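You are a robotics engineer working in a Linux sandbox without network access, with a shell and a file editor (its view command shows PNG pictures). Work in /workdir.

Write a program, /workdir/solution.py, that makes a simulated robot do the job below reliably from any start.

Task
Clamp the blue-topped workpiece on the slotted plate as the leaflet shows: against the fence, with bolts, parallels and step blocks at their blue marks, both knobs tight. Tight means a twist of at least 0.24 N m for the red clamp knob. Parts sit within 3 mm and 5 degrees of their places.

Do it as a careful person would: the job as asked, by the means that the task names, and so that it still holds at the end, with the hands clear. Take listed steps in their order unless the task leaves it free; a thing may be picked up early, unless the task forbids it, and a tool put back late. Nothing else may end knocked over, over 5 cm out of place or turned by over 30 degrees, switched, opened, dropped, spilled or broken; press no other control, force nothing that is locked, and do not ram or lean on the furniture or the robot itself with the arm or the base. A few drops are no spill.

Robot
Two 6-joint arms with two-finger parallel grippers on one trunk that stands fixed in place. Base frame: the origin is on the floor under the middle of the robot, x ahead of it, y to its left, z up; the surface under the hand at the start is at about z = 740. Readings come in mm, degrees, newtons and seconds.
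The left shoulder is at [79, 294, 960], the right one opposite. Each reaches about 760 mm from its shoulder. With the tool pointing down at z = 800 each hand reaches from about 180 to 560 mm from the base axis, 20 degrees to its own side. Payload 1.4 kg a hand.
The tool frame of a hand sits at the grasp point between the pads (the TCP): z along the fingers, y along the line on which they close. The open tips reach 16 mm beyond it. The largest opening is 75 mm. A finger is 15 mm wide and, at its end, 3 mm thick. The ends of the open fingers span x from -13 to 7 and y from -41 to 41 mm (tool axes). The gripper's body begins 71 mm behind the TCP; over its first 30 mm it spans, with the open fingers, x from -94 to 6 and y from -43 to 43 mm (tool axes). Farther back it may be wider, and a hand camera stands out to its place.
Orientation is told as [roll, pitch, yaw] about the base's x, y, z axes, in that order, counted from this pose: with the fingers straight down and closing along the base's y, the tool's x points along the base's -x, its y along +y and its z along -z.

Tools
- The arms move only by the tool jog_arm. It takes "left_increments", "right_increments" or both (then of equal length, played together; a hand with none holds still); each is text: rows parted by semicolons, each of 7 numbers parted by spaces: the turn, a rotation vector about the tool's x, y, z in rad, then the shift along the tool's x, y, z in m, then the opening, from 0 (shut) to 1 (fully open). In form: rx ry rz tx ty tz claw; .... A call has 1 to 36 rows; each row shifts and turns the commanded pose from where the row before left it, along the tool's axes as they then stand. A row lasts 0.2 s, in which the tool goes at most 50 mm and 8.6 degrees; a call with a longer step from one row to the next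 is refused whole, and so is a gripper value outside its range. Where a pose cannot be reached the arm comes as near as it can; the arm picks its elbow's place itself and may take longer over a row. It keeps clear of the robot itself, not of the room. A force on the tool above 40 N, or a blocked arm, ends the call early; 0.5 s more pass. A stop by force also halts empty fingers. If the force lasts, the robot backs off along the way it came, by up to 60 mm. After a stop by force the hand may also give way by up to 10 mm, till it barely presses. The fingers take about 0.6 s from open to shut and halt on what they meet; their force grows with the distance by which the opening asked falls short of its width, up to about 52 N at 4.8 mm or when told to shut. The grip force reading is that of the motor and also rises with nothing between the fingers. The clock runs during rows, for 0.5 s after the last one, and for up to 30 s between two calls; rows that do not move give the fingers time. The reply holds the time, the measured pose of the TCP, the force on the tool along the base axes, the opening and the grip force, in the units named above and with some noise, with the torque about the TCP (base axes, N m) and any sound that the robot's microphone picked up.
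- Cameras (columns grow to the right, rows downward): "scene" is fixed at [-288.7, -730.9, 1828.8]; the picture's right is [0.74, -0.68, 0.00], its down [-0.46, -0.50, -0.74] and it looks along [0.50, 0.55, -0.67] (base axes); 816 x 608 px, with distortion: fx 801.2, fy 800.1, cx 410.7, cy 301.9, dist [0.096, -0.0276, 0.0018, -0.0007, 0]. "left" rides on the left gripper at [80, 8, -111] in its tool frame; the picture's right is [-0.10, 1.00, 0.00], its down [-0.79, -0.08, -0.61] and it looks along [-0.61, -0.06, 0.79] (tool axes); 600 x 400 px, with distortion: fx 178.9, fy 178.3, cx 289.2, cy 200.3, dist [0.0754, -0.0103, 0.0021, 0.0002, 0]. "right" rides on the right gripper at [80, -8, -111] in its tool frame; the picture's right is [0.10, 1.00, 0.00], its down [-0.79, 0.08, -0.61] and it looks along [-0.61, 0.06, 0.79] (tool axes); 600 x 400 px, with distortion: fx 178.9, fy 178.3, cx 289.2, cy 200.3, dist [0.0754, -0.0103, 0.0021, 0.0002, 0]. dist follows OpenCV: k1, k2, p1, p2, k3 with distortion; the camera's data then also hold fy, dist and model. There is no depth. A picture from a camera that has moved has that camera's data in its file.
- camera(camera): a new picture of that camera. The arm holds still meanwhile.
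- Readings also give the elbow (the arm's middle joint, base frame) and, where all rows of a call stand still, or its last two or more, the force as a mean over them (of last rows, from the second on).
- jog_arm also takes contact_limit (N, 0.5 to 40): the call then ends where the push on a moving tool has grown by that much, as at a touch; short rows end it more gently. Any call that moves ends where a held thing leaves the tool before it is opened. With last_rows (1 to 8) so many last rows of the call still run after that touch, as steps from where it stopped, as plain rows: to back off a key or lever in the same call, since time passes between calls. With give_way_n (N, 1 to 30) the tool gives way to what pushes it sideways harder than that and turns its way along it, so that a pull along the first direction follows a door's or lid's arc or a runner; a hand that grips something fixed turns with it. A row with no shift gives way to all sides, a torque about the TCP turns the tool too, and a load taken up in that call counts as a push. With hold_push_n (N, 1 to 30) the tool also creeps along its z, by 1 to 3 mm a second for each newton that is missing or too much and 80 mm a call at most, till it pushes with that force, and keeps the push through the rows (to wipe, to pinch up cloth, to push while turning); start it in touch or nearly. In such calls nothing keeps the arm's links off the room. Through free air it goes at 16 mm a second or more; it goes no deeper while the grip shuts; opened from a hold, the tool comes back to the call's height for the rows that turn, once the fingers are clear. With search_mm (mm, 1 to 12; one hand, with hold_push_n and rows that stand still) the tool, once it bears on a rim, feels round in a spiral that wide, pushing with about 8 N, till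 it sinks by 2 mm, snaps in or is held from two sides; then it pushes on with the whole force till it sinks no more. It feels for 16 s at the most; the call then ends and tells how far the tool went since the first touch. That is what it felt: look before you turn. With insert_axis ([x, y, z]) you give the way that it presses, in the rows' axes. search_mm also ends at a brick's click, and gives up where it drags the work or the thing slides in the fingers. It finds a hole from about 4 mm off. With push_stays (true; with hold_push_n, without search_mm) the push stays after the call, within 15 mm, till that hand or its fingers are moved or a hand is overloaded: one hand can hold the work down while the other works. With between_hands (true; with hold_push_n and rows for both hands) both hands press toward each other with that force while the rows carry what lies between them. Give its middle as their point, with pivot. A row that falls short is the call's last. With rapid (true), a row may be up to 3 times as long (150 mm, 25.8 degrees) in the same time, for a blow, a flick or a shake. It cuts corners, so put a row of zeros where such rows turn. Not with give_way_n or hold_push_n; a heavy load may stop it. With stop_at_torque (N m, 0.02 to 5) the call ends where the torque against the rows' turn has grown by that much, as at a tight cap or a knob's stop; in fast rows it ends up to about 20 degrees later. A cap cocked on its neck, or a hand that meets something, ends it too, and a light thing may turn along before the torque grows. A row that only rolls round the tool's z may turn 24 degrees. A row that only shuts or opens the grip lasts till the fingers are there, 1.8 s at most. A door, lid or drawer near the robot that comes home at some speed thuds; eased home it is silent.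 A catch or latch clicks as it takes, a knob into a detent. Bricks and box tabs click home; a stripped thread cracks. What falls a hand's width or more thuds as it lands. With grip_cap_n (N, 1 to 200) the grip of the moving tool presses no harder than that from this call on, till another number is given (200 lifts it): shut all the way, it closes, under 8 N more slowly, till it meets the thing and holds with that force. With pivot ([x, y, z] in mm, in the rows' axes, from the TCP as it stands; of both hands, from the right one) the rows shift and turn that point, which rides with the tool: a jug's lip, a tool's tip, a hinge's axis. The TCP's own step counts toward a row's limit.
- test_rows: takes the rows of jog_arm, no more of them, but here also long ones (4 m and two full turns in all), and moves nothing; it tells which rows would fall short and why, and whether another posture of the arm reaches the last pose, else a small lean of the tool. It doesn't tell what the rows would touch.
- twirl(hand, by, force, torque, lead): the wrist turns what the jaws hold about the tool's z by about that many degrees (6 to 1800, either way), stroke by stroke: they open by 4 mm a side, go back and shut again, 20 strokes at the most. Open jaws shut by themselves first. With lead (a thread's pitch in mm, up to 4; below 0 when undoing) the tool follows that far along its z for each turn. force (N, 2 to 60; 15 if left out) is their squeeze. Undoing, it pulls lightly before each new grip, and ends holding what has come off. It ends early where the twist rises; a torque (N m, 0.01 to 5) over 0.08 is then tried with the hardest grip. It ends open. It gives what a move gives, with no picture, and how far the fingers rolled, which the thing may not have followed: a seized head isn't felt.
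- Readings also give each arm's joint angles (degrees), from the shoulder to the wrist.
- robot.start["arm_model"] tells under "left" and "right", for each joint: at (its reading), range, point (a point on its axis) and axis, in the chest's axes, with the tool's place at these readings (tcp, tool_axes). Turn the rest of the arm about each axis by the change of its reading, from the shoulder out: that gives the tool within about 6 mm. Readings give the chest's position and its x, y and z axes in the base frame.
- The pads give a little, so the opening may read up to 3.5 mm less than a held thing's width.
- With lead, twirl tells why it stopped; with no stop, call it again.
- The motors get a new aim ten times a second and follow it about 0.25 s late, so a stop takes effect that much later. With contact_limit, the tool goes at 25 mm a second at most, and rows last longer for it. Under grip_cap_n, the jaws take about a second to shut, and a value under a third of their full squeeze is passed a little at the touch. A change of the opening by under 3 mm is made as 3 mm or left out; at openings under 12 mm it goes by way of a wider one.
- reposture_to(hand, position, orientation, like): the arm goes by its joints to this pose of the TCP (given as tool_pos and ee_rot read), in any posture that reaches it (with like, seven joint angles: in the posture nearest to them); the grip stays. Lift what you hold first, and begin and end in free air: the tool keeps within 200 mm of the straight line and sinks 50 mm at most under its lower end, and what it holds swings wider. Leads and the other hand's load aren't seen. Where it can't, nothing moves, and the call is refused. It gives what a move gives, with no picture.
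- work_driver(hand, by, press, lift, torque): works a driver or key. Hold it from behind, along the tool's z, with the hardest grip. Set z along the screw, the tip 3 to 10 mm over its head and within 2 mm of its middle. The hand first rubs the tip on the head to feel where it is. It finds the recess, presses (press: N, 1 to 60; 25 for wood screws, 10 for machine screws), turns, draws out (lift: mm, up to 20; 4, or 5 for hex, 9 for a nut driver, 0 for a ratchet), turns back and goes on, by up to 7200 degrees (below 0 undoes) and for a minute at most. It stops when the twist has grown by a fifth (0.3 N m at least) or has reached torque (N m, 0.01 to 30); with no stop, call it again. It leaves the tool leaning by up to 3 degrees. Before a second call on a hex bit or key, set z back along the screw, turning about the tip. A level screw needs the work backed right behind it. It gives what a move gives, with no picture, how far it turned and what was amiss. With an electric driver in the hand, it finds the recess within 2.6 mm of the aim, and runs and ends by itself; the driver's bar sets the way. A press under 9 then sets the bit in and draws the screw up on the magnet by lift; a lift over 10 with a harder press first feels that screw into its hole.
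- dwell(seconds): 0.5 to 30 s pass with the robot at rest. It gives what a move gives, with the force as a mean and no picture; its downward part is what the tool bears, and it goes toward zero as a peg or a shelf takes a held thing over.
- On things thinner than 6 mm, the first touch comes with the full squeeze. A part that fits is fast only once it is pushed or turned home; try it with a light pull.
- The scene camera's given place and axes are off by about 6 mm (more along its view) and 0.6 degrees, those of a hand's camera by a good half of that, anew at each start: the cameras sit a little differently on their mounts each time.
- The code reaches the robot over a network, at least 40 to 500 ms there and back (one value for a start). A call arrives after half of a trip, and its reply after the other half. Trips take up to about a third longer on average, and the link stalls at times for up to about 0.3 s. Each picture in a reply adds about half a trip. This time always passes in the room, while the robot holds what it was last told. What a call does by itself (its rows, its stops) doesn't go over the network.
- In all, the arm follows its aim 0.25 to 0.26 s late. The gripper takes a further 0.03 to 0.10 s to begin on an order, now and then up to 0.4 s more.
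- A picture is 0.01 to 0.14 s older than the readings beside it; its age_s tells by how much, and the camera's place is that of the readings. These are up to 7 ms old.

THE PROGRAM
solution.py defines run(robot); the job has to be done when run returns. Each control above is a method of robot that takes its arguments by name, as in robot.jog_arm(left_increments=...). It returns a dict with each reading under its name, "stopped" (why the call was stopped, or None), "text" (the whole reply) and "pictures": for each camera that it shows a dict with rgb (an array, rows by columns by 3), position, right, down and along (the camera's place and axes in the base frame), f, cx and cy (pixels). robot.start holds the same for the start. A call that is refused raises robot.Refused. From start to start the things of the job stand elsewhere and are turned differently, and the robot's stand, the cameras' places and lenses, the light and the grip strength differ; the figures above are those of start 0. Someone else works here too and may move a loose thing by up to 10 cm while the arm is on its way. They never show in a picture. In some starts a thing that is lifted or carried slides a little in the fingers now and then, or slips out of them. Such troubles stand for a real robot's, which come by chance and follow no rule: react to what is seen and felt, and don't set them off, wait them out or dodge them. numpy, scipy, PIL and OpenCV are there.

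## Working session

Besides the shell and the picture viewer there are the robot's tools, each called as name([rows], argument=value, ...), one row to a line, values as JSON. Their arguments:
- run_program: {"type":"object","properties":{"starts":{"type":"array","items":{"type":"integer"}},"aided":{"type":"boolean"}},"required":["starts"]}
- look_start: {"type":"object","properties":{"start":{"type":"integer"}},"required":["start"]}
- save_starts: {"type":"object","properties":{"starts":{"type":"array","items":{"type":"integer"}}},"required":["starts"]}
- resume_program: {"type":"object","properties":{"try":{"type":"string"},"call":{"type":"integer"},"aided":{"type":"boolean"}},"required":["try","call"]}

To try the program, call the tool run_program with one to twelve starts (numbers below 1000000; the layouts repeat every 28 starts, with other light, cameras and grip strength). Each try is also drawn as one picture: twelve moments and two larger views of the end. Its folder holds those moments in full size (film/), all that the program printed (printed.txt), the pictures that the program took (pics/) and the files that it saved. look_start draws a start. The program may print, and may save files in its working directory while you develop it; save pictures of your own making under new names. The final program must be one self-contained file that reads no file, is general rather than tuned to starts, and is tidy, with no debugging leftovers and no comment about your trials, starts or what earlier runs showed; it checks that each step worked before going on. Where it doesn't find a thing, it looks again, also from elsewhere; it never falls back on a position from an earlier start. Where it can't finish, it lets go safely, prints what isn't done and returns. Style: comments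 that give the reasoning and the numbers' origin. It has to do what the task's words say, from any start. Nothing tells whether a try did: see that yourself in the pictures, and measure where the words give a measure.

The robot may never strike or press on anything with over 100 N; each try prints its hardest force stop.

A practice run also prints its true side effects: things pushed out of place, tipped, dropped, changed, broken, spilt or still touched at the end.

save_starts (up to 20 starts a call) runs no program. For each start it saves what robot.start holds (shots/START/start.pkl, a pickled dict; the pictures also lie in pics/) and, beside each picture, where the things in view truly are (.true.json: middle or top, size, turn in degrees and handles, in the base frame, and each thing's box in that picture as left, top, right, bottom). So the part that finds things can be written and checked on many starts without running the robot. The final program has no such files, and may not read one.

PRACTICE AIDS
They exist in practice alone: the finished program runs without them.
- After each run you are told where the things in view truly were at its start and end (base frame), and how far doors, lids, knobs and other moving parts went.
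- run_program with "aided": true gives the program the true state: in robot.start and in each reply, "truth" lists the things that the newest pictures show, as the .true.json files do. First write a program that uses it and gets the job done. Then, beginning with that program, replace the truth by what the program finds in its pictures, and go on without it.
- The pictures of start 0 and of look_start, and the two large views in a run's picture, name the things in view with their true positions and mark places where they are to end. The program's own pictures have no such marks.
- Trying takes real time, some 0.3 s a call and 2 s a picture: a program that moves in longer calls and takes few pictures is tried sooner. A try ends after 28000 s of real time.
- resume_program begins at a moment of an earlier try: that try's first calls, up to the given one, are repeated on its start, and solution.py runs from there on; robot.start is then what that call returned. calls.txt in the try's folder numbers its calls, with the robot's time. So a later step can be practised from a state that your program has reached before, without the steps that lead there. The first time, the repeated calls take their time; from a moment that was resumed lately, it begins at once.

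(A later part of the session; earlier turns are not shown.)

```bash
cd /workdir && cat src/35_parts.py src/45_finder.py
```

```text
# ---------------------------------------------------------------- colours
# Pictures are compared with the table's brown: `red` and `blue` are the logarithms of these
# channels over the green one, `light` is that of green, and all three are zero on the table.
# Each paint tells from 0 to 1 how well a colour fits; the ramps lie between the measured
# colours of table and parts.

def log_colour(rgb):
    r, g, b = np.moveaxis(np.log(rgb + 4), -1, 0)
    return np.stack([r - g, b - g, g], -1)


def ramp(value, low, high):
    return ((value - low) / (high - low)).clip(0, 1)


def grey(red, blue, light):
    return ramp(blue - red, 0.12, 0.3) * ramp(blue, 0.7, 0.45) * ramp(red, -0.5, -0.38)


def black(red, blue, light):
    shade = ramp(light, -0.7, -1.0) * ramp(red, 0.3, 0.15) * ramp(red, -0.5, -0.38)
    return np.maximum(grey(red, blue, light) * ramp(light, 0.3, -0.1), shade)


def steel(red, blue, light):
    return grey(red, blue, light) * ramp(light, -0.25, 0.05)


def bright_steel(red, blue, light):
    return steel(red, blue, light) * ramp(blue - red, 0.24, 0.36)


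def blue_or_steel(red, blue, light):
    return np.maximum(ramp(blue, 0.35, 0.6), 0.7 * steel(red, blue, light))


def knob_red(red, blue, light):
    return ramp(red, 0.2, 0.45)


def fence_green(red, blue, light):
    return ramp(red, -0.3, -0.42) * ramp(blue, 0.4, 0.25)


def not_table(red, blue, light):
    return ramp(np.hypot(red, blue) + ramp(abs(light), 0.8, 1.2), 0.14, 0.24)


# ---------------------------------------------------------------- the parts
# A part's frame has its origin in the middle of its foot and z up, as it is built in.
# All sizes were measured in close pictures.

def turns(count):
    return turn(Z, np.arange(count) * 360 / count)


class Pinch:
    """Two opposite faces: `frame` lies midway with y across them, `faces` are (x0, x1, z0, z1)."""

    def __init__(self, frame, width, *faces):
        self.frame, self.width, self.faces = frame, width, np.array(faces, float)


class Kind:
    """What all parts of one sort share.

    `symmetry` lists the poses that leave it the same and `rests` its other stable attitudes.
    `painted` are the pieces that show in its `paint`; bare steel mirrors the table in its
    sides, so where none are given only the face that lies uppermost counts. `shiny` are bright
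    pieces that tell its ends apart.
    """

    def __init__(self, name, solid, paint, painted, symmetry, rests, pinches, shiny=()):
        self.name, self.solid, self.paint, self.painted = name, solid, paint, painted
        self.symmetry, self.pinches, self.shiny = symmetry, pinches, shiny
        self.round = len(symmetry) >= 8  # its turn about its own axis does not matter
        self.skin = solid.skin(4)
        self.rests = [self.set_down(rest) for rest in [np.eye(4)] + rests]

    def set_down(self, attitude):
        """The attitude with its lowest point at z = 0 and its middle over the origin."""
        x, y, _ = apply(attitude, self.solid.middle[None])[0]
        return shift(-x, -y, -apply(attitude, self.solid.corners)[:, 2].min()) @ attitude

    def patch(self, pose):
        if self.painted:
            return self.painted
        height = apply(pose, self.solid.corners)[:, 2]
        return [self.solid.corners[height > np.median(height)]]

    def middle(self, pose):
        return (pose @ np.r_[self.solid.middle, 1])[..., :3]

    def gap(self, pose, other):
        """The least twist, about the part's middle, from `pose` to `other` or its equals."""
        centre = shift(*self.solid.middle)
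        gaps = untwist(inv(pose @ centre) @ other @ self.symmetry @ centre)
        return gaps[norm(gaps, axis=1).argmin()] * [1, 1, 1, 1, 1, not self.round]


class Thing:
    def __init__(self, kind, pose=None):
        self.kind, self.pose = kind, pose  # no pose: it is not found, or it is in a hand
        self.goal = None  # where it is to be built in, once that is settled

    @property
    def middle(self):
        return self.kind.middle(self.pose)

    def near_goal(self):
        return (self.pose is not None and self.goal is not None
                and norm((self.middle - self.kind.middle(self.goal))[:2]) < 15)

    def error(self):
        """How far it is off its goal, in mm or in twice as many degrees."""
        gap = self.kind.gap(self.pose, self.goal)
        return max(norm(gap[:3]), norm(gap[3:]) / 2)

    def overlaps(self, other):
        """Whether another part, as it was sighted, would reach well into this one."""
        depth = self.kind.solid.distance(apply(inv(self.pose) @ other.pose, other.kind.skin))
        return (depth < -2).mean() > 0.04 or norm(self.middle - other.middle) < 9


ACROSS_X, ACROSS_Y, ACROSS_Z = turn(Z, 90), np.eye(4), turn(X, 90)
WHITE = np.array([0.33, 0.33, 0.33])


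def workpiece():
    marks = Marks().add(circle(1, 20, sides=4) @ [[29.2, 24.2, 0], [-29.2, 24.2, 0], [0, 0, 1]],
                        (-0.5, -0.5, 1), closed=True)
    for line in ([(-27, 0, 20), (27, 0, 20)], [(0, -22, 20), (0, 22, 20)]):
        marks.add(line, (0.5, 0.5, 0), stroke=True)
    return Kind("workpiece", Solid(box(-30, 30, -25, 25, 0, 20), marks=marks), blue_or_steel, None,
                turns(2), [turn(X, 90), turn(Y, 90), turn(X, 180)],
                [Pinch(ACROSS_Y, 50, (-30, 30, 0, 20)), Pinch(ACROSS_X, 60, (-25, 25, 0, 20)),
                 Pinch(shift(z=10) @ ACROSS_Z, 20, (-30, 30, -25, 25))])


def parallel():
    over = shift(z=16) @ turn(X, 180)
    return Kind("parallel", Solid(box(-5, 5, -35, 35, 0, 16)), steel, None,
                np.vstack([turns(2), turns(2) @ over]), [turn(Y, 90), turn(X, 90)],
                [Pinch(ACROSS_X, 10, (-35, 35, 0, 16)), Pinch(ACROSS_Y, 70, (-5, 5, 0, 16)),
                 Pinch(shift(z=8) @ ACROSS_Z, 16, (-5, 5, -35, 35))])


def step_block():
    steps = [(9 * i - 22.5, 22.5, 9 * i, 9 * i + 9) for i in range(5)]
    slabs = [box(x0, x1, -12.5, 12.5, z0, z1) for x0, x1, z0, z1 in steps]
    lengthwise = [Pinch(shift((x0 + x1) / 2) @ ACROSS_X, x1 - x0, (-12.5, 12.5, z0, z1))
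                  for x0, x1, z0, z1 in steps[2:]]
    # Lying on its back, the block has the same shape as standing.
    on_back = shift(z=22.5) @ twist(np.r_[0, 0, 0, unit(np.array([1, 0, -1])) * 180]) @ shift(z=-22.5)
    return Kind("step block", Solid(*slabs), black, slabs, np.array([np.eye(4), on_back]),
                [turn(X, 90), turn(Y, -135)], [Pinch(ACROSS_Y, 25, *steps), *lengthwise])


def strap():
    nose = np.vstack([box(-35, -21, -12, 12, 0, 5), box(-27, -21, -12, 12, 10, 10)])
    pieces = [nose, box(5, 35, -12, 12, 0, 10), box(-21, 5, 4.75, 12, 0, 10),
              box(-21, 5, -12, -4.75, 0, 10)]
    return Kind("strap", Solid(*pieces), black, pieces, turns(1),
                [turn(X, 180), turn(X, 90), turn(X, -90), turn(Y, 90)],
                [Pinch(ACROSS_Y, 24, (-30, 35, 0, 10)), Pinch(ACROSS_X, 70, (-12, 12, 0, 5)),
                 Pinch(shift(z=5) @ ACROSS_Z, 10, (5, 35, -12, 12))])


def fence():
    body = box(-28, 28, -7, 7, 10, 38)
    pins = [np.vstack([circle(2.6, 0, x, sides=12), rod(3.9, 1.5, 10, x, sides=12)])
            for x in (-PIN_Y, PIN_Y)]
    return Kind("fence", Solid(body, *pins), fence_green, [body], turns(2),
                [turn(X, 90), turn(Y, 90), turn(X, 180)],
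                [Pinch(ACROSS_Y, 14, (-28, 28, 10, 38)), Pinch(ACROSS_X, 56, (-7, 7, 10, 38))], pins)


def bolt():
    head = box(-11, 11, -8.5, 8.5, 0, 5.5)
    shank = np.vstack([rod(4, 5.5, 77, sides=12), circle(3, 78, sides=12)])
    thread = Marks(1.5).add(circle(4.1, 48, sides=12), WHITE, closed=True)
    return Kind("bolt", Solid(head, shank, marks=thread), black, [head, rod(4, 5.5, 48)], turns(2),
                [turn(X, 93.6), turn(Y, 95.6)],
                [Pinch(frame, 8, (-3, 3, 15, 72)) for frame in turns(8)[:4]], [rod(4, 48, 78)])


def washer():
    hole = Marks(1.5).add(circle(4.5, 4), closed=True).add(circle(4.5, 0), closed=True)
    over = shift(z=4) @ turn(X, 180)
    return Kind("washer", Solid(rod(11, 0, 4, sides=24), marks=hole), bright_steel, None,
                np.vstack([turns(24), turns(24) @ over]), [], [Pinch(ACROSS_Y, 22, (-4, 4, 0, 4))])


def knob():
    half = np.array([(16, 0.6), (15.1, 2.2), (12.9, 5.35)])
    outline = np.vstack([half * signs for signs in grid([1, -1], [1, -1])])
    pair = np.vstack([np.c_[outline * scale, np.full(len(outline), z)]
                      for scale, z in ((1, 8), (1, 18.5), (0.91, 20))])
    lobes = list(apply(turns(8)[:4], pair))
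    marks = Marks(1.5).add(circle(7, 20), (0, 0.5, 0.5), closed=True)
    marks.add(circle(4, 20), -WHITE, closed=True).add(circle(4, 0), WHITE, closed=True)
    flat = turn(Z, 22.5)
    return Kind("knob", Solid(*lobes, rod(9, 0, 8), marks=marks), knob_red, lobes, turns(8),
                [turn(X, 180), turn(X, 90) @ flat, turn(X, 54) @ flat],
                [Pinch(flat, 29.8, (-6, 6, 8, 18.5))])


def bearing_cap():
    """Another job's part, which is easily taken for the fence."""
    body, holes = box(-28, 28, -8.5, 8.5, 0, 12), Marks(1.5)
    for x in (-20, 20):
        holes.add(circle(3, 12, x, sides=12), -WHITE, closed=True)
    return Kind("bearing cap", Solid(body, marks=holes), fence_green, [body], turns(2), [], [])


WORKPIECE, PARALLEL, BLOCK, STRAP = workpiece(), parallel(), step_block(), strap()
FENCE, BOLT, WASHER, KNOB, CAP = fence(), bolt(), washer(), knob(), bearing_cap()


# ---------------------------------------------------------------- fixtures

def kit_board():
    """The wooden board with sockets for the bolts, sleeves, and pegs for the washers."""
    pieces = [box(-150, 150, -62, 62, 0, 8)]
    for side in (1, -1):
        for wall in (box(-13.3, -9.3, -16, 16, 8, 20), box(-9.3, 9.3, -16, -12, 8, 20)):
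            pieces += list(apply(shift(110, 34 * side) @ turns(2), wall))
        pieces += [rod(8.5, 8, 20, 35, 18 * side, 8), rod(7, 8, 17, -40, 34 * side, 8)]
    return Solid(*pieces)


def slotted_plate():
    half = [box(-70, 70, RIM_Y, 142, SLOT_FLOOR, 0), box(RIM_X, 70, -RIM_Y, RIM_Y, SLOT_FLOOR, 0),
            box(SLOT_HALF, RIM_X, -LAND_END, LAND_END, SLOT_FLOOR, 0),
            box(-17, 17, 142, 172, TABLE, -10)]  # the last is the tab that holds it to the table
    return Solid(box(-70, 70, -142, 142, TABLE, SLOT_FLOOR),
                 *[piece for original in half for piece in apply(turns(2), original)])


BOARD = kit_board()
BOARD_PLACES = {BOLT: [shift(110, y, 8) @ turn(Z, 90) for y in (34, -34)],
                WASHER: [shift(-40, y, 17) for y in (34, -34)]}
# The leaflet leans back by 30 degrees on a wedge; it is given 6 mm to spare.
LEAFLET = Solid(np.vstack([box(-6, 175, -224, 224, 0, 0), box(150, 175, -224, 224, 275, 275)]))
# Until the bench is surveyed, the hands keep out of the room in which the leaflet may stand,
# and above the bolts, which are the tallest parts.
LEAFLET_ZONE = Solid(LEAFLET.corners * [1, 1.3, 1] + [175, -20, TABLE])
TALL_ZONE = Solid(box(TABLE_FRONT, 330, TABLE_RIGHT, TABLE_LEFT, TABLE, TABLE + 86))
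BEAM = Solid(box(-150, 150, -410, 410, 700, 900))  # it carries the arms; base frame
PLATE = slotted_plate()


# ---------------------------------------------------------------- finding things

def level_grid(x, y, cell, height):
    x, y = np.meshgrid(np.arange(*x, cell), np.arange(*y, cell), indexing="ij")
    return np.stack([x, y, np.full(x.shape, height)], -1).astype(float)


def mosaic(views, points, paint, others=()):
    """Mean paint at a sheet of points, the nearer views weighing more, and the total weight."""
    total, weight = np.zeros((2,) + points.shape[:2], np.float32)
    for view in views:
        distance = norm(points - view.eye, axis=-1)
        near = distance[::2, ::2] < 480  # every other cell will do for what is hidden
        near[near] = view.sees(points[::2, ::2][near], others)
        near = cv2.resize(np.uint8(near), distance.shape[::-1], interpolation=cv2.INTER_NEAREST)
        share = near * (200 / distance) ** 2
        total += share * view.painted(points, paint)
        weight += share
    return total / np.maximum(weight, 1e-6), weight


def pattern_poses(image, points, pattern, headings):
    """For each heading the pose where a flat pattern(x, y) best fits the image; best first."""
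    cell = points[1, 0, 0] - points[0, 0, 0]
    sheet = level_grid((-240, 241), (-240, 241), cell, 0)
    found = []
    for heading in headings:
        x, y, _ = np.moveaxis(apply(turn(Z, -heading), sheet), -1, 0)
        match = cv2.filter2D(image, -1, pattern(x, y).astype(np.float32),
                             borderType=cv2.BORDER_CONSTANT)
        best = np.unravel_index(match.argmax(), match.shape)
        found.append((match[best], shift(*points[best]) @ turn(Z, heading)))
    return [pose for _, pose in sorted(found, key=lambda item: -item[0])]


def plate_guesses(view):
    """Likely poses of the plate, from its pattern of red slots and pockets in a bright frame."""
    def pattern(x, y):
        x, y = abs(x), abs(y)
        sunk = (y > LAND_END) | (x < SLOT_HALF) | (abs(x - SLOT_PITCH) < SLOT_HALF)
        return (2.5 * (sunk & (x < RIM_X) & (y < RIM_Y))
                - ((x < RIM_X + RIM_WIDTH) & (y < RIM_Y + RIM_WIDTH)))

    points = level_grid((-260, 300), (-400, 400), 2.5, 0)
    red, weight = mosaic([view], points, lambda red, blue, light: red)
    red = np.where(weight > 0, red - np.median(red[weight > 0]), 0).clip(-0.3, 0.3)
    return pattern_poses(red, points, pattern, range(-24, 25, 4))[:4]


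def table_brown(views):
    """The table's colour in a camera, from the strip that runs round the plate."""
    points = level_grid((-160, 190), (-200, 300), 8, TABLE).reshape(-1, 3)
    colours = [view.colours(view.project(points[view.sees(points, [(PLATE, np.eye(4))])])[None])[0]
               for view in views]
    return np.median(log_colour(np.vstack(colours)), 0)


def flat_doubt(pose, sideways, heading, height=0.5, lean=0.2):
    """A basis for Fit, for something that lies on a level surface."""
    return np.kron(np.eye(2), pose[:3, :3].T) * [sideways, sideways, height, lean, lean, heading]


def best_fit(views, shape, guesses, basis):
    fits = [Fit(views, shape, guess, basis) for guess in guesses]
    return max(fits, key=lambda fit: fit.support * min(fit.count, 300))


def pale_outline(views, height, margin, headings):
    """The pose of something paler than the table; margin(x, y) is the distance outside its edge."""
    def pattern(x, y):
        distance = margin(x, y)
        return -np.sign(distance) * (abs(distance) < 9)

    points = level_grid((TABLE_FRONT, 300), (TABLE_RIGHT, TABLE_LEFT), 3, height)
    light, weight = mosaic(views, points, lambda red, blue, light: light, [(PLATE, np.eye(4))])
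    seen = (weight > 0).astype(np.float32)
    around = cv2.GaussianBlur(light, (0, 0), 4) / (cv2.GaussianBlur(seen, (0, 0), 4) + 1e-6)
    # Clipping lets a long faint edge count for more than a short glaring one.
    return pattern_poses(seen * (light - around).clip(-0.08, 0.08), points, pattern, headings)[0]


def find_board(views):
    best = pale_outline(views, TABLE + 8, lambda x, y: np.maximum(abs(x) - 150, abs(y) - 62),
                        range(-90, 90, 3)) @ shift(z=-8)
    return best_fit(views, BOARD, best @ turns(2), flat_doubt(best, 3, 1.5))


def find_leaflet(views):
    """The leaflet's pose, from the foot of its 436 mm wide sheet."""
    return pale_outline(views, TABLE, lambda x, y: np.where(x < 15, np.maximum(-x, abs(y) - 218), 99),
                        range(-12, 13))


def stencil(pieces, size):
    """The cells that convex pieces (corners counted in cells from the middle) cover, and a band
    round them."""
    inside = np.zeros((size, size), np.uint8)
    for piece in pieces:
        corners = ((piece + size // 2) * 16).astype(np.int32)
        cv2.fillConvexPoly(inside, cv2.convexHull(corners), 1, shift=4)
    band = cv2.dilate(inside, np.ones((7, 7), np.uint8)) - inside
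    return inside.astype(np.float32), band.astype(np.float32)


def template(inside, band):
    return inside / (inside.sum() + 1) - band / (band.sum() + 1)


class Window:
    """How much of a paint one view shows on a small screen that stands at `centre` and faces it."""

    SIZE = 72

    def __init__(self, view, centre, half, paint, others):
        self.eye, self.centre, self.cell = view.eye, centre, 2 * half / self.SIZE
        self.ahead = unit(centre - view.eye)
        right = unit(np.cross(view.pose[:3, 1], self.ahead))
        self.axes = np.array([right, np.cross(self.ahead, right)])
        steps = (np.indices((self.SIZE,) * 2)[::-1].transpose(1, 2, 0) - self.SIZE // 2) * self.cell
        points = centre + steps @ self.axes
        # Only what is well in front of the screen can hide the part.
        nearer = points[::2, ::2].reshape(-1, 3)
        nearer = nearer + 0.4 * half * unit(view.eye - nearer)
        coarse = view.sees(nearer, others).reshape(self.SIZE // 2, -1)
        self.open = np.kron(coarse, np.ones((2, 2))).astype(np.float32)
        self.paint = view.painted(points, paint)

    def silhouette(self, pieces, pose):
        rays = [apply(pose, piece) - self.eye for piece in pieces]
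        scale = norm(self.centre - self.eye) / self.cell
        return stencil([scale * r @ self.axes.T / (r @ self.ahead)[:, None] for r in rays], self.SIZE)

    def contrast(self, pieces, pose):
        """Paint inside the silhouette less paint around it, and the share that is in sight."""
        inside, band = self.silhouette(pieces, pose)
        seen = [(area * self.open).sum() + 1 for area in (inside, band)]
        means = [(area * self.open * self.paint).sum() / n for area, n in zip((inside, band), seen)]
        return means[0] - means[1], (seen[0] - 1) / (inside.sum() + 1)

    def slide(self, pieces, pose):
        """The best contrast within 10 cells of the pose, and the pose moved there on its level."""
        image = np.pad(self.open * (self.paint - 0.3), 10)
        match = cv2.matchTemplate(image, template(*self.silhouette(pieces, pose)), cv2.TM_CCORR)
        _, score, _, best = cv2.minMaxLoc(match)
        ray = self.centre - self.eye + (np.array(best) - 10) * self.cell @ self.axes
        moved = self.eye + ray * (self.centre - self.eye)[2] / min(ray[2], -1) - self.centre
        return score, shift(*moved) @ pose


class Sighting:
    """A guess at a part's pose, refined and scored in the views that show it best."""

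    def __init__(self, views, kind, guess, basis, others, odds=0.0):
        views = closest_views(views, kind.middle(guess), others)
        # The guess may be turned about the part's middle rather than about its foot.
        swing = np.cross(kind.solid.middle, np.radians(basis[3:]), axisb=0, axisc=0)
        self.fit = Fit(views, kind.solid, guess, basis + np.vstack([swing, 0 * swing]), others)
        self.kind, self.pose, self.middle = kind, self.fit.pose, kind.middle(self.fit.pose)
        self.contrast = paint_contrast(views, kind.patch(self.pose), kind.paint, self.pose, others)
        if kind.shiny:
            self.contrast += 0.5 * paint_contrast(views, kind.shiny, bright_steel, self.pose, others)
        # Most parts stand upright, so other attitudes must be clearly better to win.
        upright = abs((self.pose @ kind.symmetry)[:, 2, 2].max() - 1) < 0.1
        self.score = self.contrast + self.fit.support + odds - (0 if upright else 0.08)


def closest_views(views, point, others, count=3):
    around = point + 8 * np.vstack([np.eye(3), -np.eye(2, 3)])
    ranked = sorted((norm(view.eye - point) / view.sees(around, others).mean().clip(1e-3), i)
                    for i, view in enumerate(views))
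    return [views[i] for cost, i in ranked[:count] if cost < min(600, 2.2 * ranked[0][0])]


def paint_contrast(views, patch, paint, pose, others):
    corners = apply(pose, np.vstack(patch))
    half = 1.2 * norm(corners - corners.mean(0), axis=1).max() + 6
    results = [Window(view, corners.mean(0), half, paint, others).contrast(patch, pose)
               for view in views]
    return sum(c * share for c, share in results) / max(sum(share for _, share in results), 0.6)


def paint_spots(views, paint, patch, attitudes, points, others, count):
    """Places on a sheet of points where the paint looks like the patch does from above."""
    image, weight = mosaic(views, points, paint, others)
    image = np.where(weight > 0, image, 0.3).astype(np.float32)
    cell = points[1, 0, 0] - points[0, 0, 0]
    outlines = [[apply(pose, piece)[:, 1::-1] / cell for piece in patch] for pose in attitudes]
    match = np.max([cv2.filter2D(image, -1, template(*stencil(o, 45))) for o in outlines], 0)
    # Tall parts smear when views are merged, so a plain blot of their size counts as well.
    width = np.ptp(np.vstack(outlines[0]), axis=0).min()
    match += cv2.GaussianBlur(image, (0, 0), width / 3) - cv2.GaussianBlur(image, (0, 0), 1.5 * width)
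    peak = (match >= cv2.dilate(match, np.ones((15, 15), np.uint8))) & (match > 0.2)
    peak &= cv2.erode(np.uint8(weight > 0), np.ones((3, 3), np.uint8)) > 0
    return points[peak][np.argsort(-match[peak])[:count]]


def pose_guesses(views, kind, ground, others, spots):
    """Poses on the sheet of points `ground` whose silhouettes fit the kind's paint; best first."""
    guesses = []
    for rest in kind.rests:
        patch = kind.patch(rest)
        offset = apply(rest, np.vstack(patch)).mean(0)
        alike = (rest @ kind.symmetry @ inv(rest))[:, 2, 2] > 0.99
        attitudes = turn(Z, np.arange(0, 360 / alike.sum(), 9)) @ shift(*-offset) @ rest
        sheet = ground + [0, 0, offset[2]]
        for spot in paint_spots(views, kind.paint, patch, attitudes, sheet, others, spots):
            for view in closest_views(views, spot, others, 1):
                window = Window(view, spot, 1.2 * kind.solid.radius + 8, kind.paint, others)
                slid = [window.slide(patch, pose) for pose in shift(*spot) @ attitudes]
                scores, poses = map(np.array, zip(*slid))
                scores *= (scores >= np.roll(scores, 1)) & (scores >= np.roll(scores, -1))
                for i in np.argsort(-scores)[:min(2, (scores > 0.25).sum())]:
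                    near = closest_views(views, kind.middle(poses[i]), others)
                    guesses.append((paint_contrast(near, patch, kind.paint, poses[i], others), poses[i]))
    return [pose for _, pose in sorted(guesses, key=lambda guess: -guess[0])]


def find(views, kind, ground, others, spots, expected=(), seats=()):
    """Sightings of parts of a kind, each at a place of its own; the best first.

    `expected` are poses from earlier sightings, `seats` those that a socket or peg prescribes.
    """
    guesses = [*expected, *pose_guesses(views, kind, ground, others, spots)[:6 + spots]]
    found = [Sighting(views, kind, pose, flat_doubt(pose, 2.5, 4, 2), others) for pose in guesses]
    # A part may also lean on something; six free numbers fit better by chance, hence the odds.
    found += [Sighting(views, kind, s.pose, flat_doubt(s.pose, 3, 4, 4, 9), others, -0.15)
              for s in sorted(found, key=lambda s: -s.score)[:4]]
    found += [Sighting(views, kind, pose, flat_doubt(pose, 1.5, 1, 1), others, 0.25) for pose in seats]
    apart = []
    for sighting in sorted(found, key=lambda sighting: -sighting.score):
        if all(norm(sighting.middle - other.middle) > 16 for other in apart):
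            apart.append(sighting)
    return apart
```

```bash
cd /workdir && cat src/40_vision.py src/70_rig.py src/60_bench.py
```

```text
# ---------------------------------------------------------------- pictures and edge fitting

class View:
    """A picture with its camera's pose and the solids (with poses) that may block its sight."""

    def __init__(self, picture, pose, blockers=(), brown=0):
        self.rgb = picture["rgb"].astype(np.float32)
        self.brown = brown  # the table's log_colour for this camera
        self.focal = np.array([picture["f"], picture["fy"]])
        self.centre = np.array([picture["cx"], picture["cy"]])
        self.distortion = np.array(picture["dist"], float)
        self.pose = pose
        self.blockers = list(blockers)

    @property
    def eye(self):
        return self.pose[:3, 3]

    def project(self, points):
        local = (points - self.eye) @ self.pose[:3, :3]
        x, y = np.moveaxis(local[..., :2] / np.maximum(local[..., 2:], 1e-3), -1, 0)
        k1, k2, p1, p2, _ = self.distortion
        # The lens polynomial folds back far outside the picture, so it is cut off there.
        r2 = np.minimum(x * x + y * y, 5)
        gain = 1 + k1 * r2 + k2 * r2 * r2
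        bent = [x * gain + 2 * p1 * x * y + p2 * (r2 + 2 * x * x),
                y * gain + 2 * p2 * x * y + p1 * (r2 + 2 * y * y)]
        pixels = np.stack(bent, -1) * self.focal + self.centre
        return np.where((r2 < 5)[..., None], pixels, -999.0)

    def colours(self, pixels):
        """Colours at a two-dimensional array of pixel positions."""
        return cv2.remap(self.rgb, pixels.astype(np.float32), None, cv2.INTER_LINEAR,
                         borderMode=cv2.BORDER_REPLICATE)

    def painted(self, points, paint):
        colour = log_colour(self.colours(self.project(points))) - self.brown
        return paint(*np.moveaxis(colour, -1, 0)).astype(np.float32)

    def frames(self, pixels):
        return ((pixels > 4) & (pixels < np.array(self.rgb.shape[1::-1]) - 5)).all(-1)

    def sees(self, points, others=()):
        """Which points lie inside the picture with nothing in front of them."""
        seen = self.frames(self.project(points))
        rays = unit(points - self.eye)
        for solid, pose in self.blockers + list(others):
            middle = apply(pose, solid.middle[None])[0] - self.eye
            close = seen & (middle @ middle - (rays @ middle) ** 2 < solid.radius ** 2)
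            if close.any():
                back = inv(pose)
                seen[close] = ~solid.hides(apply(back, points[close]), apply(back, self.eye[None])[0])
        return seen


class Profiles:
    """Edge strength across each visible edge point of a shape, within `reach` pixels."""

    STEP = 0.5

    def __init__(self, views, shape, pose, reach, others):
        self.offsets = np.arange(-reach, reach + 0.01, self.STEP)
        parts = [(np.zeros((0, len(self.offsets))), np.zeros((0, 6)), np.zeros(0, bool))]
        parts += filter(None, (self.sample(view, shape, pose, others) for view in views))
        self.strength, self.slope, self.outline = (np.concatenate(p) for p in zip(*parts))

    def sample(self, view, shape, pose, others):
        rows, outline = shape.edges(apply(inv(pose), view.eye[None])[0])
        points = apply(pose, rows[:, :3])
        seen = view.sees(points, others)
        rows, outline, points = rows[seen], outline[seen], points[seen]
        if not len(rows):
            return None
        pixels = view.project(points)
        tangent = unit(view.project(points + 0.1 * rows[:, 3:6] @ pose[:3, :3].T) - pixels)
        normal = tangent[:, ::-1] * [-1, 1]
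        moved = [view.project(apply(pose @ twist(e), rows[:, :3])) for e in np.eye(6) * 0.01]
        slope = ((np.array(moved) - pixels) * normal).sum(-1).T / 0.01
        wider = np.arange(-4, len(self.offsets) + 4) * self.STEP + self.offsets[0]
        line = pixels[:, None] + normal[:, None] * wider[:, None]
        c = sum(view.colours(line + aside * tangent[:, None]) for aside in (-0.9, 0, 0.9)) / 3
        step = (c[:, 2:-6] + c[:, 3:-5] - c[:, 5:-3] - c[:, 6:-2]) / 2
        ridge = 2 * c[:, 4:-4] - c[:, :-8] - c[:, 8:]
        tint, stroke = rows[:, None, 6:9], rows[:, 9, None, None] > 0
        tinted = (np.where(stroke, ridge, step) * tint).sum(-1)
        strength = np.where(tint.any(-1), tinted, norm(step, axis=-1) / 1.5)
        # Whatever a typical place along the profiles shows is grain, not edge.
        strength = np.maximum(strength - np.percentile(abs(strength), 40), 0)
        return strength, slope, outline

    def best_step(self, basis, mean, rng):
        """The step (in units of `basis`) that lays the most edge points on edges.

        Random trials, drawn ever closer round the best ones, avoid the nearest wrong edge.
        """
        some = rng.permutation(len(self.slope))[:250]
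        score = self.strength[some] / (self.strength[some] + 15)
        slope, spread = self.slope[some] @ basis / self.STEP, np.eye(basis.shape[1])
        centre, count = mean.copy(), len(self.offsets)
        for blur in (3.0, 2.0, 1.2, 0.7):
            soft = cv2.GaussianBlur(score, (0, 1), blur)
            trials = centre + rng.standard_normal((1200, len(mean))) @ spread
            trials[0] = 0
            at = (trials @ slope.T + count / 2).astype(int).clip(0, count - 1)
            value = soft[np.arange(len(some)), at].mean(1) - 0.003 * ((trials - mean) ** 2).sum(1)
            elite = trials[np.argsort(-value)[:25]]
            centre = elite[:8].mean(0)
            spread = np.linalg.cholesky(np.cov(elite.T) + 1e-6 * np.eye(len(mean))).T
        return centre

    def peaks(self):
        """For each point the offset of the best edge near it, and a weight from 0 to 1."""
        s = self.strength
        crest = (s[:, 1:-1] >= s[:, :-2]) & (s[:, 1:-1] > s[:, 2:])
        merit = crest * np.sqrt(s[:, 1:-1]) * np.exp(-0.25 * self.offsets[1:-1] ** 2)
        best, rows = merit.argmax(1) + 1, np.arange(len(s))
        before, top, after = (s[rows, best + k] for k in (-1, 0, 1))
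        within = 0.5 * (before - after) / np.minimum(before - 2 * top + after, -1e-3)
        weight = crest[rows, best - 1] * ((top - 3) / 15).clip(0, 1)
        return self.offsets[best] + self.STEP * within.clip(-1, 1), weight


class Fit:
    """The pose at which a shape's edges lie on those of the pictures.

    The columns of `basis` are the one-sigma twists by which the guess may be off. `support` is
    the share of the outline that found an edge, `count` the number of outline points in sight
    and `information` the inverse covariance of the result.
    """

    EDGE_NOISE = 0.8  # px; far above the scatter of a point, as neighbours err together

    def __init__(self, views, shape, guess, basis, others=()):
        self.pose, self.support, self.count = guess, 0.0, 0
        self.information = np.zeros((6, 6))
        step = np.zeros(basis.shape[1])
        rng = np.random.default_rng(0)
        found = Profiles(views, shape, guess, 2, others)
        if len(found.slope) < 8:
            return
        reach = np.percentile(norm(found.slope @ basis, axis=1), 80)
        while reach > 1.0:
            found = Profiles(views, shape, self.pose, min(round(2.5 * reach) + 2, 40), others)
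            if len(found.slope) < 8:
                return
            share = reach / np.percentile(norm(found.slope @ basis, axis=1), 80)
            step += share * found.best_step(basis * share, np.zeros(len(step)), rng)
            self.pose, reach = guess @ twist(basis @ step), reach / 3
        for _ in range(3):
            found = Profiles(views, shape, self.pose, 3, others)
            if len(found.slope) < 8:
                return
            offset, weight = found.peaks()
            slope, change = found.slope @ basis, np.zeros(len(step))
            for scale in (1.5, 1.0, 0.6, 0.5):
                trust = weight / (1 + ((offset - slope @ change) / scale) ** 2) ** 2
                weighted = slope.T * trust / self.EDGE_NOISE ** 2
                change = np.linalg.solve(weighted @ slope + np.eye(len(step)),
                                         weighted @ offset - step)
            step += change
            self.pose = guess @ twist(basis @ step)
        hit = np.sqrt(weight) * np.exp(-((offset - slope @ change) / 0.8) ** 2)
        self.count = int(found.outline.sum())
        self.support = hit[found.outline].sum() / max(self.count, 8)
        self.information = (found.slope.T * trust) @ found.slope / self.EDGE_NOISE ** 2


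# ---------------------------------------------------------------- looking and getting about

PARKED = np.array([-35.0, 0.0, 100.0, 75.0, 90.0, -30.0])  # out to the arm's own side
CRUISE = TABLE + 46  # above any part that someone may have put in the way


def hand_poses(headings, tilts):
    """Tool orientations with level closing axis: turned about z, then the fingers tipped forward."""
    pairs = grid(headings, tilts)
    return turn(Z, pairs[:, 0]) @ FINGERS_DOWN @ turn(Y, -pairs[:, 1]), pairs


def comfort(q, slack=0):
    """A cost that grows near the joints' limits; infinite where the arm has no room to trim,
    is nearly straight, or brings the hand's camera close to its own foot or upper arm."""
    room = np.minimum(joint_room(q), np.nan_to_num(q[..., 2], nan=0) - 25)
    q = np.nan_to_num(q) * [0, 1, 1, 1, 1, 1]
    camera = (forward(q, 1) @ CAMERA_MOUNT[1])[..., :3, 3] - SHOULDER - [SHOULDER_OFFSET, 0, 0]
    upper_arm = turn(Y, q[..., 1])[..., :3, 2]
    nearest = upper_arm * (camera * upper_arm).sum(-1, keepdims=True).clip(-60, UPPER_ARM)
    return np.where((room > 3 - slack) & (norm(camera - nearest, axis=-1) > 95 - 3 * slack),
                    8 / np.maximum(room, 3), np.inf)


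def joint_path(waypoints):
    """Points about two degrees apart on the straight joint moves through the waypoints."""
    return np.vstack([np.linspace(a, b, int(abs(b - a).max() / 2) + 2)
                      for a, b in zip(waypoints, waypoints[1:])])


class Rig:
    """The two arms with their cameras, and the bench as far as it is known."""

    def __init__(self, robot):
        self.arms = [Arm(robot, "left"), Arm(robot, "right")]
        self.bench = Bench()

    def other(self, arm):
        return self.arms[arm is self.arms[0]]

    def snap(self, arm, search=False):
        """Take a picture and, where it shows enough of the plate, calibrate the arm by it."""
        picture, model = arm.picture(), arm.model

        def plate_in_camera(state):
            return inv(model.tool(arm.q, arm.play, state) @ model.mount(state))

        def view():
            blockers = hand_blockers(arm.tool, arm.width + 0.4 if arm.load else arm.opening)
            return View(picture, inv(plate_in_camera(model.state)), blockers, arm.brown)

        others = self.bench.solids()[1:]
        if arm.load:
            others.append((arm.load.kind.solid, arm.tool @ arm.hold))
        first = view()
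        if search:
            loose = np.diag([6, 6, 10, 3, 3, 2.0])
            fit = best_fit([first], PLATE_MARKS, plate_guesses(first), loose)
            fit = Fit([first], PLATE_MARKS, fit.pose, loose)
        else:
            fit = Fit([first], PLATE_MARKS, np.eye(4), 1.5 * model.doubt(plate_in_camera), others)
        locked = fit.count > 150 and fit.support > 0.5
        if locked:
            model.absorb(plate_in_camera, inv(first.pose) @ fit.pose, fit.information)
        result = view()
        result.locked, result.plate = locked, fit
        return result

    def see_fingers(self, arm):
        """Find how the camera sits on its mount, from the fingers' outline."""
        model = arm.model

        def hand_in_camera(state):
            return inv(model.mount(state))

        view = View(arm.picture(), model.mount())
        basis = 1.5 * model.doubt(hand_in_camera)
        fit = Fit([view], finger_marks(arm.opening), np.eye(4), basis)
        if fit.support > 0.5:
            model.absorb(hand_in_camera, inv(view.pose) @ fit.pose, fit.information)

    def calibrate(self, arm):
        """Find the plate, then learn the arm's errors from views of it all round."""
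        self.other(arm).follow([PARKED], 34)
        for x, y in ((330, 130), (300, 40), (380, 200), (260, 130)):
            arm.follow([backward(shift(x, arm.side * y, 965) @ FINGERS_DOWN, arm.side)], 34)
            arm.synchronise()
            for opening in (25, MAX_OPENING):
                arm.grip(opening)
                self.see_fingers(arm)
            if self.snap(arm, search=True).locked:
                break
        else:
            raise Mishap("the slotted plate was not found")
        self.bench.zones[BEAM] = arm.model.base()
        views = []
        for heading, tilt, distance in ((0, 20, 270), (-25, 35, 250), (-60, 20, 230),
                                        (35, 15, 220), (-20, 50, 200)):
            for view in self.look(arm, (0, 0, 0), distance, heading=heading * arm.side, tilt=tilt):
                views.append(view if view.locked else self.snap(arm, search=True))
        arm.brown[:] = table_brown(views)

    def room(self, arm, relief, tools, headroom):
        """Sideways room of the hand and its load."""
        room = relief.hand_room(tools, arm.opening, headroom)
        if arm.load:
            room = np.minimum(room, relief.room(apply(tools @ arm.hold, arm.load.kind.skin), headroom))
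        return room

    def rise(self, arm, q, height):
        """Waypoints from q upward; aslant where the arm cannot go straight up."""
        tool = arm.model.tool(q)
        inward = unit((arm.shoulder - tool[:3, 3]) * [1, 1, 0])
        for slant in (0, 0.4, -0.4, 0.9, -0.9):
            offsets = np.outer(np.linspace(0, height, height // 25 + 2), slant * inward + [0, 0, 1])
            path = arm.joints(np.array([shift(*offset) @ tool for offset in offsets[1:]]))
            if np.isfinite(comfort(path, 2)).all():
                return list(path)
        return []

    def route(self, arm, goal):
        """The lowest way to the joint angles `goal` that has room, or else the roomiest."""
        relief, options = self.bench.relief(floor=CRUISE), []
        between = np.r_[(arm.q[0] + goal[0]) / 2, 10, 95, 70, 90, (arm.q[5] + goal[5]) / 2]
        for height, detour in [(h, []) for h in (0, 20, 45, 75, 110, 160)] + [(75, [between])]:
            up, down = ([q, *self.rise(arm, q, height)] if height else [q] for q in (arm.q, goal))
            path = joint_path([up[-1], *detour, down[-1]])
            room = self.room(arm, relief, arm.model.tool(path), 7)
            # Each end has been judged by itself, so only the way between them counts.
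            away = np.minimum(abs(path - arm.q).max(1), abs(path - goal).max(1)) > 1.5
            faults = (room[away] < 5).sum() + 3 * np.isinf(comfort(path[away], 3)).sum()
            options.append((faults, [*up[1:], *detour, *down[::-1]]))
            if not faults:
                break
        return min(options, key=lambda option: option[0])[1]

    def travel(self, arm, goal):
        """Go to the joint angles `goal`, with the other arm out of the way."""
        if goal is not PARKED and abs(self.other(arm).q - PARKED).max() > 10:
            self.travel(self.other(arm), PARKED)
        arm.follow(self.route(arm, goal), 34)

    def viewpoint(self, arm, point, distance, radius=40, heading=None, tilt=0, avoid=()):
        """Joint angles from which the camera sees `point` clear of the fingers, or None.

        The line of sight is about `tilt` from the vertical, and unlike those of the views in
        `avoid`.
        """
        poses, pairs = hand_poses(np.arange(-180, 180, 15), np.arange(-30, 61, 10))
        # Between the picture's upper edge and the fingertips there are 44 degrees of free sight.
        half = min(np.degrees(np.arctan(radius / distance)), 21)
        down = np.tan(np.radians(np.linspace(half - 5, 35 - half, 3)))
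        rays = unit(np.array([(-x, y, 1) for x in down for y in (-0.45, 0, 0.45)]))
        mount = arm.model.mount()[:3, 3]
        tools = np.repeat(poses, len(rays), 0)
        pairs, rays = np.repeat(pairs, len(rays), 0), np.tile(rays, (len(poses), 1))
        sight = np.einsum("nij,nj->ni", tools[:, :3, :3], rays)
        tools[:, :3, 3] = point - distance * sight - tools[:, :3, :3] @ mount
        q = arm.joints(tools)
        cost = comfort(q) + abs(np.nan_to_num(q) - arm.q).max(1) / 120 + abs(rays[:, 1])
        cost += abs(np.degrees(np.arccos(-sight[:, 2].clip(-1, 1))) - tilt) / 15
        if heading is not None:
            cost += abs((pairs[:, 0] - heading + 180) % 360 - 180) / 20
        for view in avoid:
            cost += 4 * np.exp(-(norm(sight - unit(point - view.eye), axis=1) / 0.5) ** 2)
        best = np.argsort(cost)[:min(300, np.isfinite(cost).sum())]
        best = best[self.room(arm, self.bench.relief(floor=CRUISE), tools[best], 10) >= 12]
        return q[best[0]] if len(best) else None

    def look(self, arm, point, distance, **wishes):
        """A list with one view of the point; it is empty where the arm has no view of it."""
        for extra in (0, 30, 70, 130):
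            q = self.viewpoint(arm, np.array(point, float), distance + extra, **wishes)
            if q is not None:
                self.travel(arm, q)
                return [self.snap(arm)]
        return []


# ---------------------------------------------------------------- the bench

class Relief:
    """Height map of the bench in 1 mm cells, to tell how much room a hand has.

    A hand that is above the map can also be lifted straight out.
    """

    CORNER, SIZE = np.array([-450, -600]), (850, 1250)
    MARGINS = np.array([0, 1, 2, 3, 5, 8, 12, 20])

    def __init__(self, solids, floor):
        height = np.full(self.SIZE, floor, np.float32)
        for solid, pose in solids:
            self.stamp(height, solid, pose)
        discs = [cv2.getStructuringElement(cv2.MORPH_ELLIPSE, (2 * m + 1,) * 2) if m < 6
                 else np.ones((int(1.7 * m) | 1,) * 2, np.uint8) for m in self.MARGINS]
        self.maps = np.stack([cv2.dilate(height, disc) for disc in discs], -1)

    def stamp(self, height, solid, pose):
        for piece, planes in zip(solid.pieces, solid.planes):
            corners = apply(pose, piece)[:, :2] - self.CORNER
            low = np.floor(corners.min(0)).astype(int).clip(0, self.SIZE)
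            high = np.ceil(corners.max(0) + 1).astype(int).clip(0, self.SIZE)
            x, y = np.ogrid[low[0]:high[0], low[1]:high[1]]
            top, bottom = np.inf, -np.inf
            for a, b, c, d in np.unique(planes, axis=0) @ inv(pose):
                level = a * (x + self.CORNER[0]) + b * (y + self.CORNER[1]) + d
                if c > -1e-4:
                    top = np.minimum(top, -level / max(c, 1e-4))
                else:
                    bottom = np.maximum(bottom, -level / c)
            cells = height[low[0]:high[0], low[1]:high[1]]
            np.maximum(cells, top, out=cells, where=top > bottom, casting="unsafe")

    def below(self, points):
        """The greatest height within each of the MARGINS round the points."""
        cells = np.rint(points[..., :2] - self.CORNER).astype(int).clip(0, np.subtract(self.SIZE, 1))
        return self.maps[cells[..., 0], cells[..., 1]]

    def room(self, points, headroom):
        """Sideways room (mm) of each set of points; -1 if one lacks `headroom` below it."""
        above = points[..., 2:].astype(np.float32) - np.float32(headroom) > self.below(points)
        return np.r_[-1, self.MARGINS][above.all(-2).sum(-1)]

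    def hand_room(self, tools, opening, headroom=1.0):
        """Sideways room of the whole hand at each pose. The body is modelled more coarsely
        than the fingers, so it is given 3 mm more below and 5 mm more all round."""
        room = self.room(apply(tools, BODY_SKIN), headroom + 3)
        room = np.where(room == self.MARGINS[-1], room, room - 5)
        opening = np.broadcast_to(opening, room.shape)
        for side in (1, -1):
            free = room >= 0
            finger = (FINGER_SKIN + opening[free, None, None] * [0, 0.5, 0]) * [1, side, 1]
            room[free] = np.minimum(room[free], self.room(apply(tools[free], finger), headroom))
        return room


class Bench:
    """What is known to lie where."""

    PARTS = {BOLT: 2, FENCE: 1, PARALLEL: 2, WORKPIECE: 1, BLOCK: 2, STRAP: 2, WASHER: 2, KNOB: 2}
    CELL = 2.5
    LITTER_TOP = TABLE + 24  # the other jobs' parts on this table are no higher

    def __init__(self):
        self.things = [Thing(kind) for kind, count in self.PARTS.items() for _ in range(count)]
        self.begun = False
        self.fixtures = {PLATE: np.eye(4)}
        self.zones = {LEAFLET_ZONE: np.eye(4), TALL_ZONE: np.eye(4)}  # these bar hands, not sight
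        self.table = level_grid((TABLE_FRONT, 330), (TABLE_RIGHT, TABLE_LEFT), self.CELL, TABLE)
        self.litter = np.zeros(self.table.shape[:2], bool)  # where things of no known kind lie

    def missing(self, kind=None):
        return [t for t in self.things if t.pose is None and kind in (None, t.kind)]

    def solids(self, but=()):
        return [*self.fixtures.items(),
                *[(t.kind.solid, t.pose) for t in self.things if t.pose is not None and t not in but]]

    def relief(self, but=(), floor=TABLE):
        return Relief([*self.solids(but), *self.zones.items()], floor)

    def ground(self, centre, half):
        """The part of the table within `half` of a point, raised where the board lies, and
        where the plate does once anything can have fallen on it."""
        first, last = self.cells(centre - half), self.cells(centre + half)
        points = self.table[first[0]:last[0] + 1, first[1]:last[1] + 1].copy()
        for solid, half_size, top in ((BOARD, (150, 62), TABLE + 8), (PLATE, (70, 142), 0)):
            if solid in self.fixtures and (solid is BOARD or self.begun):
                local = apply(inv(self.fixtures[solid]), points)[..., :2]
                points[(abs(local) < half_size).all(-1), 2] = top
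        return points

    def cells(self, points):
        cells = np.rint((points[..., :2] - self.table[0, 0, :2]) / self.CELL).astype(int)
        return cells.clip(0, np.subtract(self.litter.shape, 1))

    def in_litter(self, points):
        """For each set of points, how deep (mm) it may dip into things of no known kind."""
        i, j = np.moveaxis(self.cells(points), -1, 0)
        return (self.litter[i, j] * (self.LITTER_TOP - points[..., 2])).max(-1, initial=0)

    def chart(self, views):
        """Note where something unknown covers the table."""
        covered, _ = mosaic(views, self.table, not_table, self.solids())
        # A part hides some table in each view; only what is never bare has a footing there.
        litter = cv2.morphologyEx(np.uint8(covered > 0.75), cv2.MORPH_OPEN, np.ones((3, 3))) > 0
        near_known = Relief(self.solids(), TABLE).below(self.table)[..., 4] > TABLE + 1
        self.litter = litter & ~near_known

    def free_spots(self, kind, but):
        """Points of the table where a part can be put down, and the free room round each."""
        taken = self.litter | (self.relief(but).below(self.table)[..., 0] > TABLE + 1)
        taken[:6] = taken[:, -6:] = True  # the table's front and left edges
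        room = cv2.distanceTransform(np.uint8(~taken), cv2.DIST_L2, 5) * self.CELL
        spots, room = self.table[::4, ::4].reshape(-1, 3), room[::4, ::4].ravel()
        enough = room > kind.solid.radius + 4
        return spots[enough], room[enough]
```

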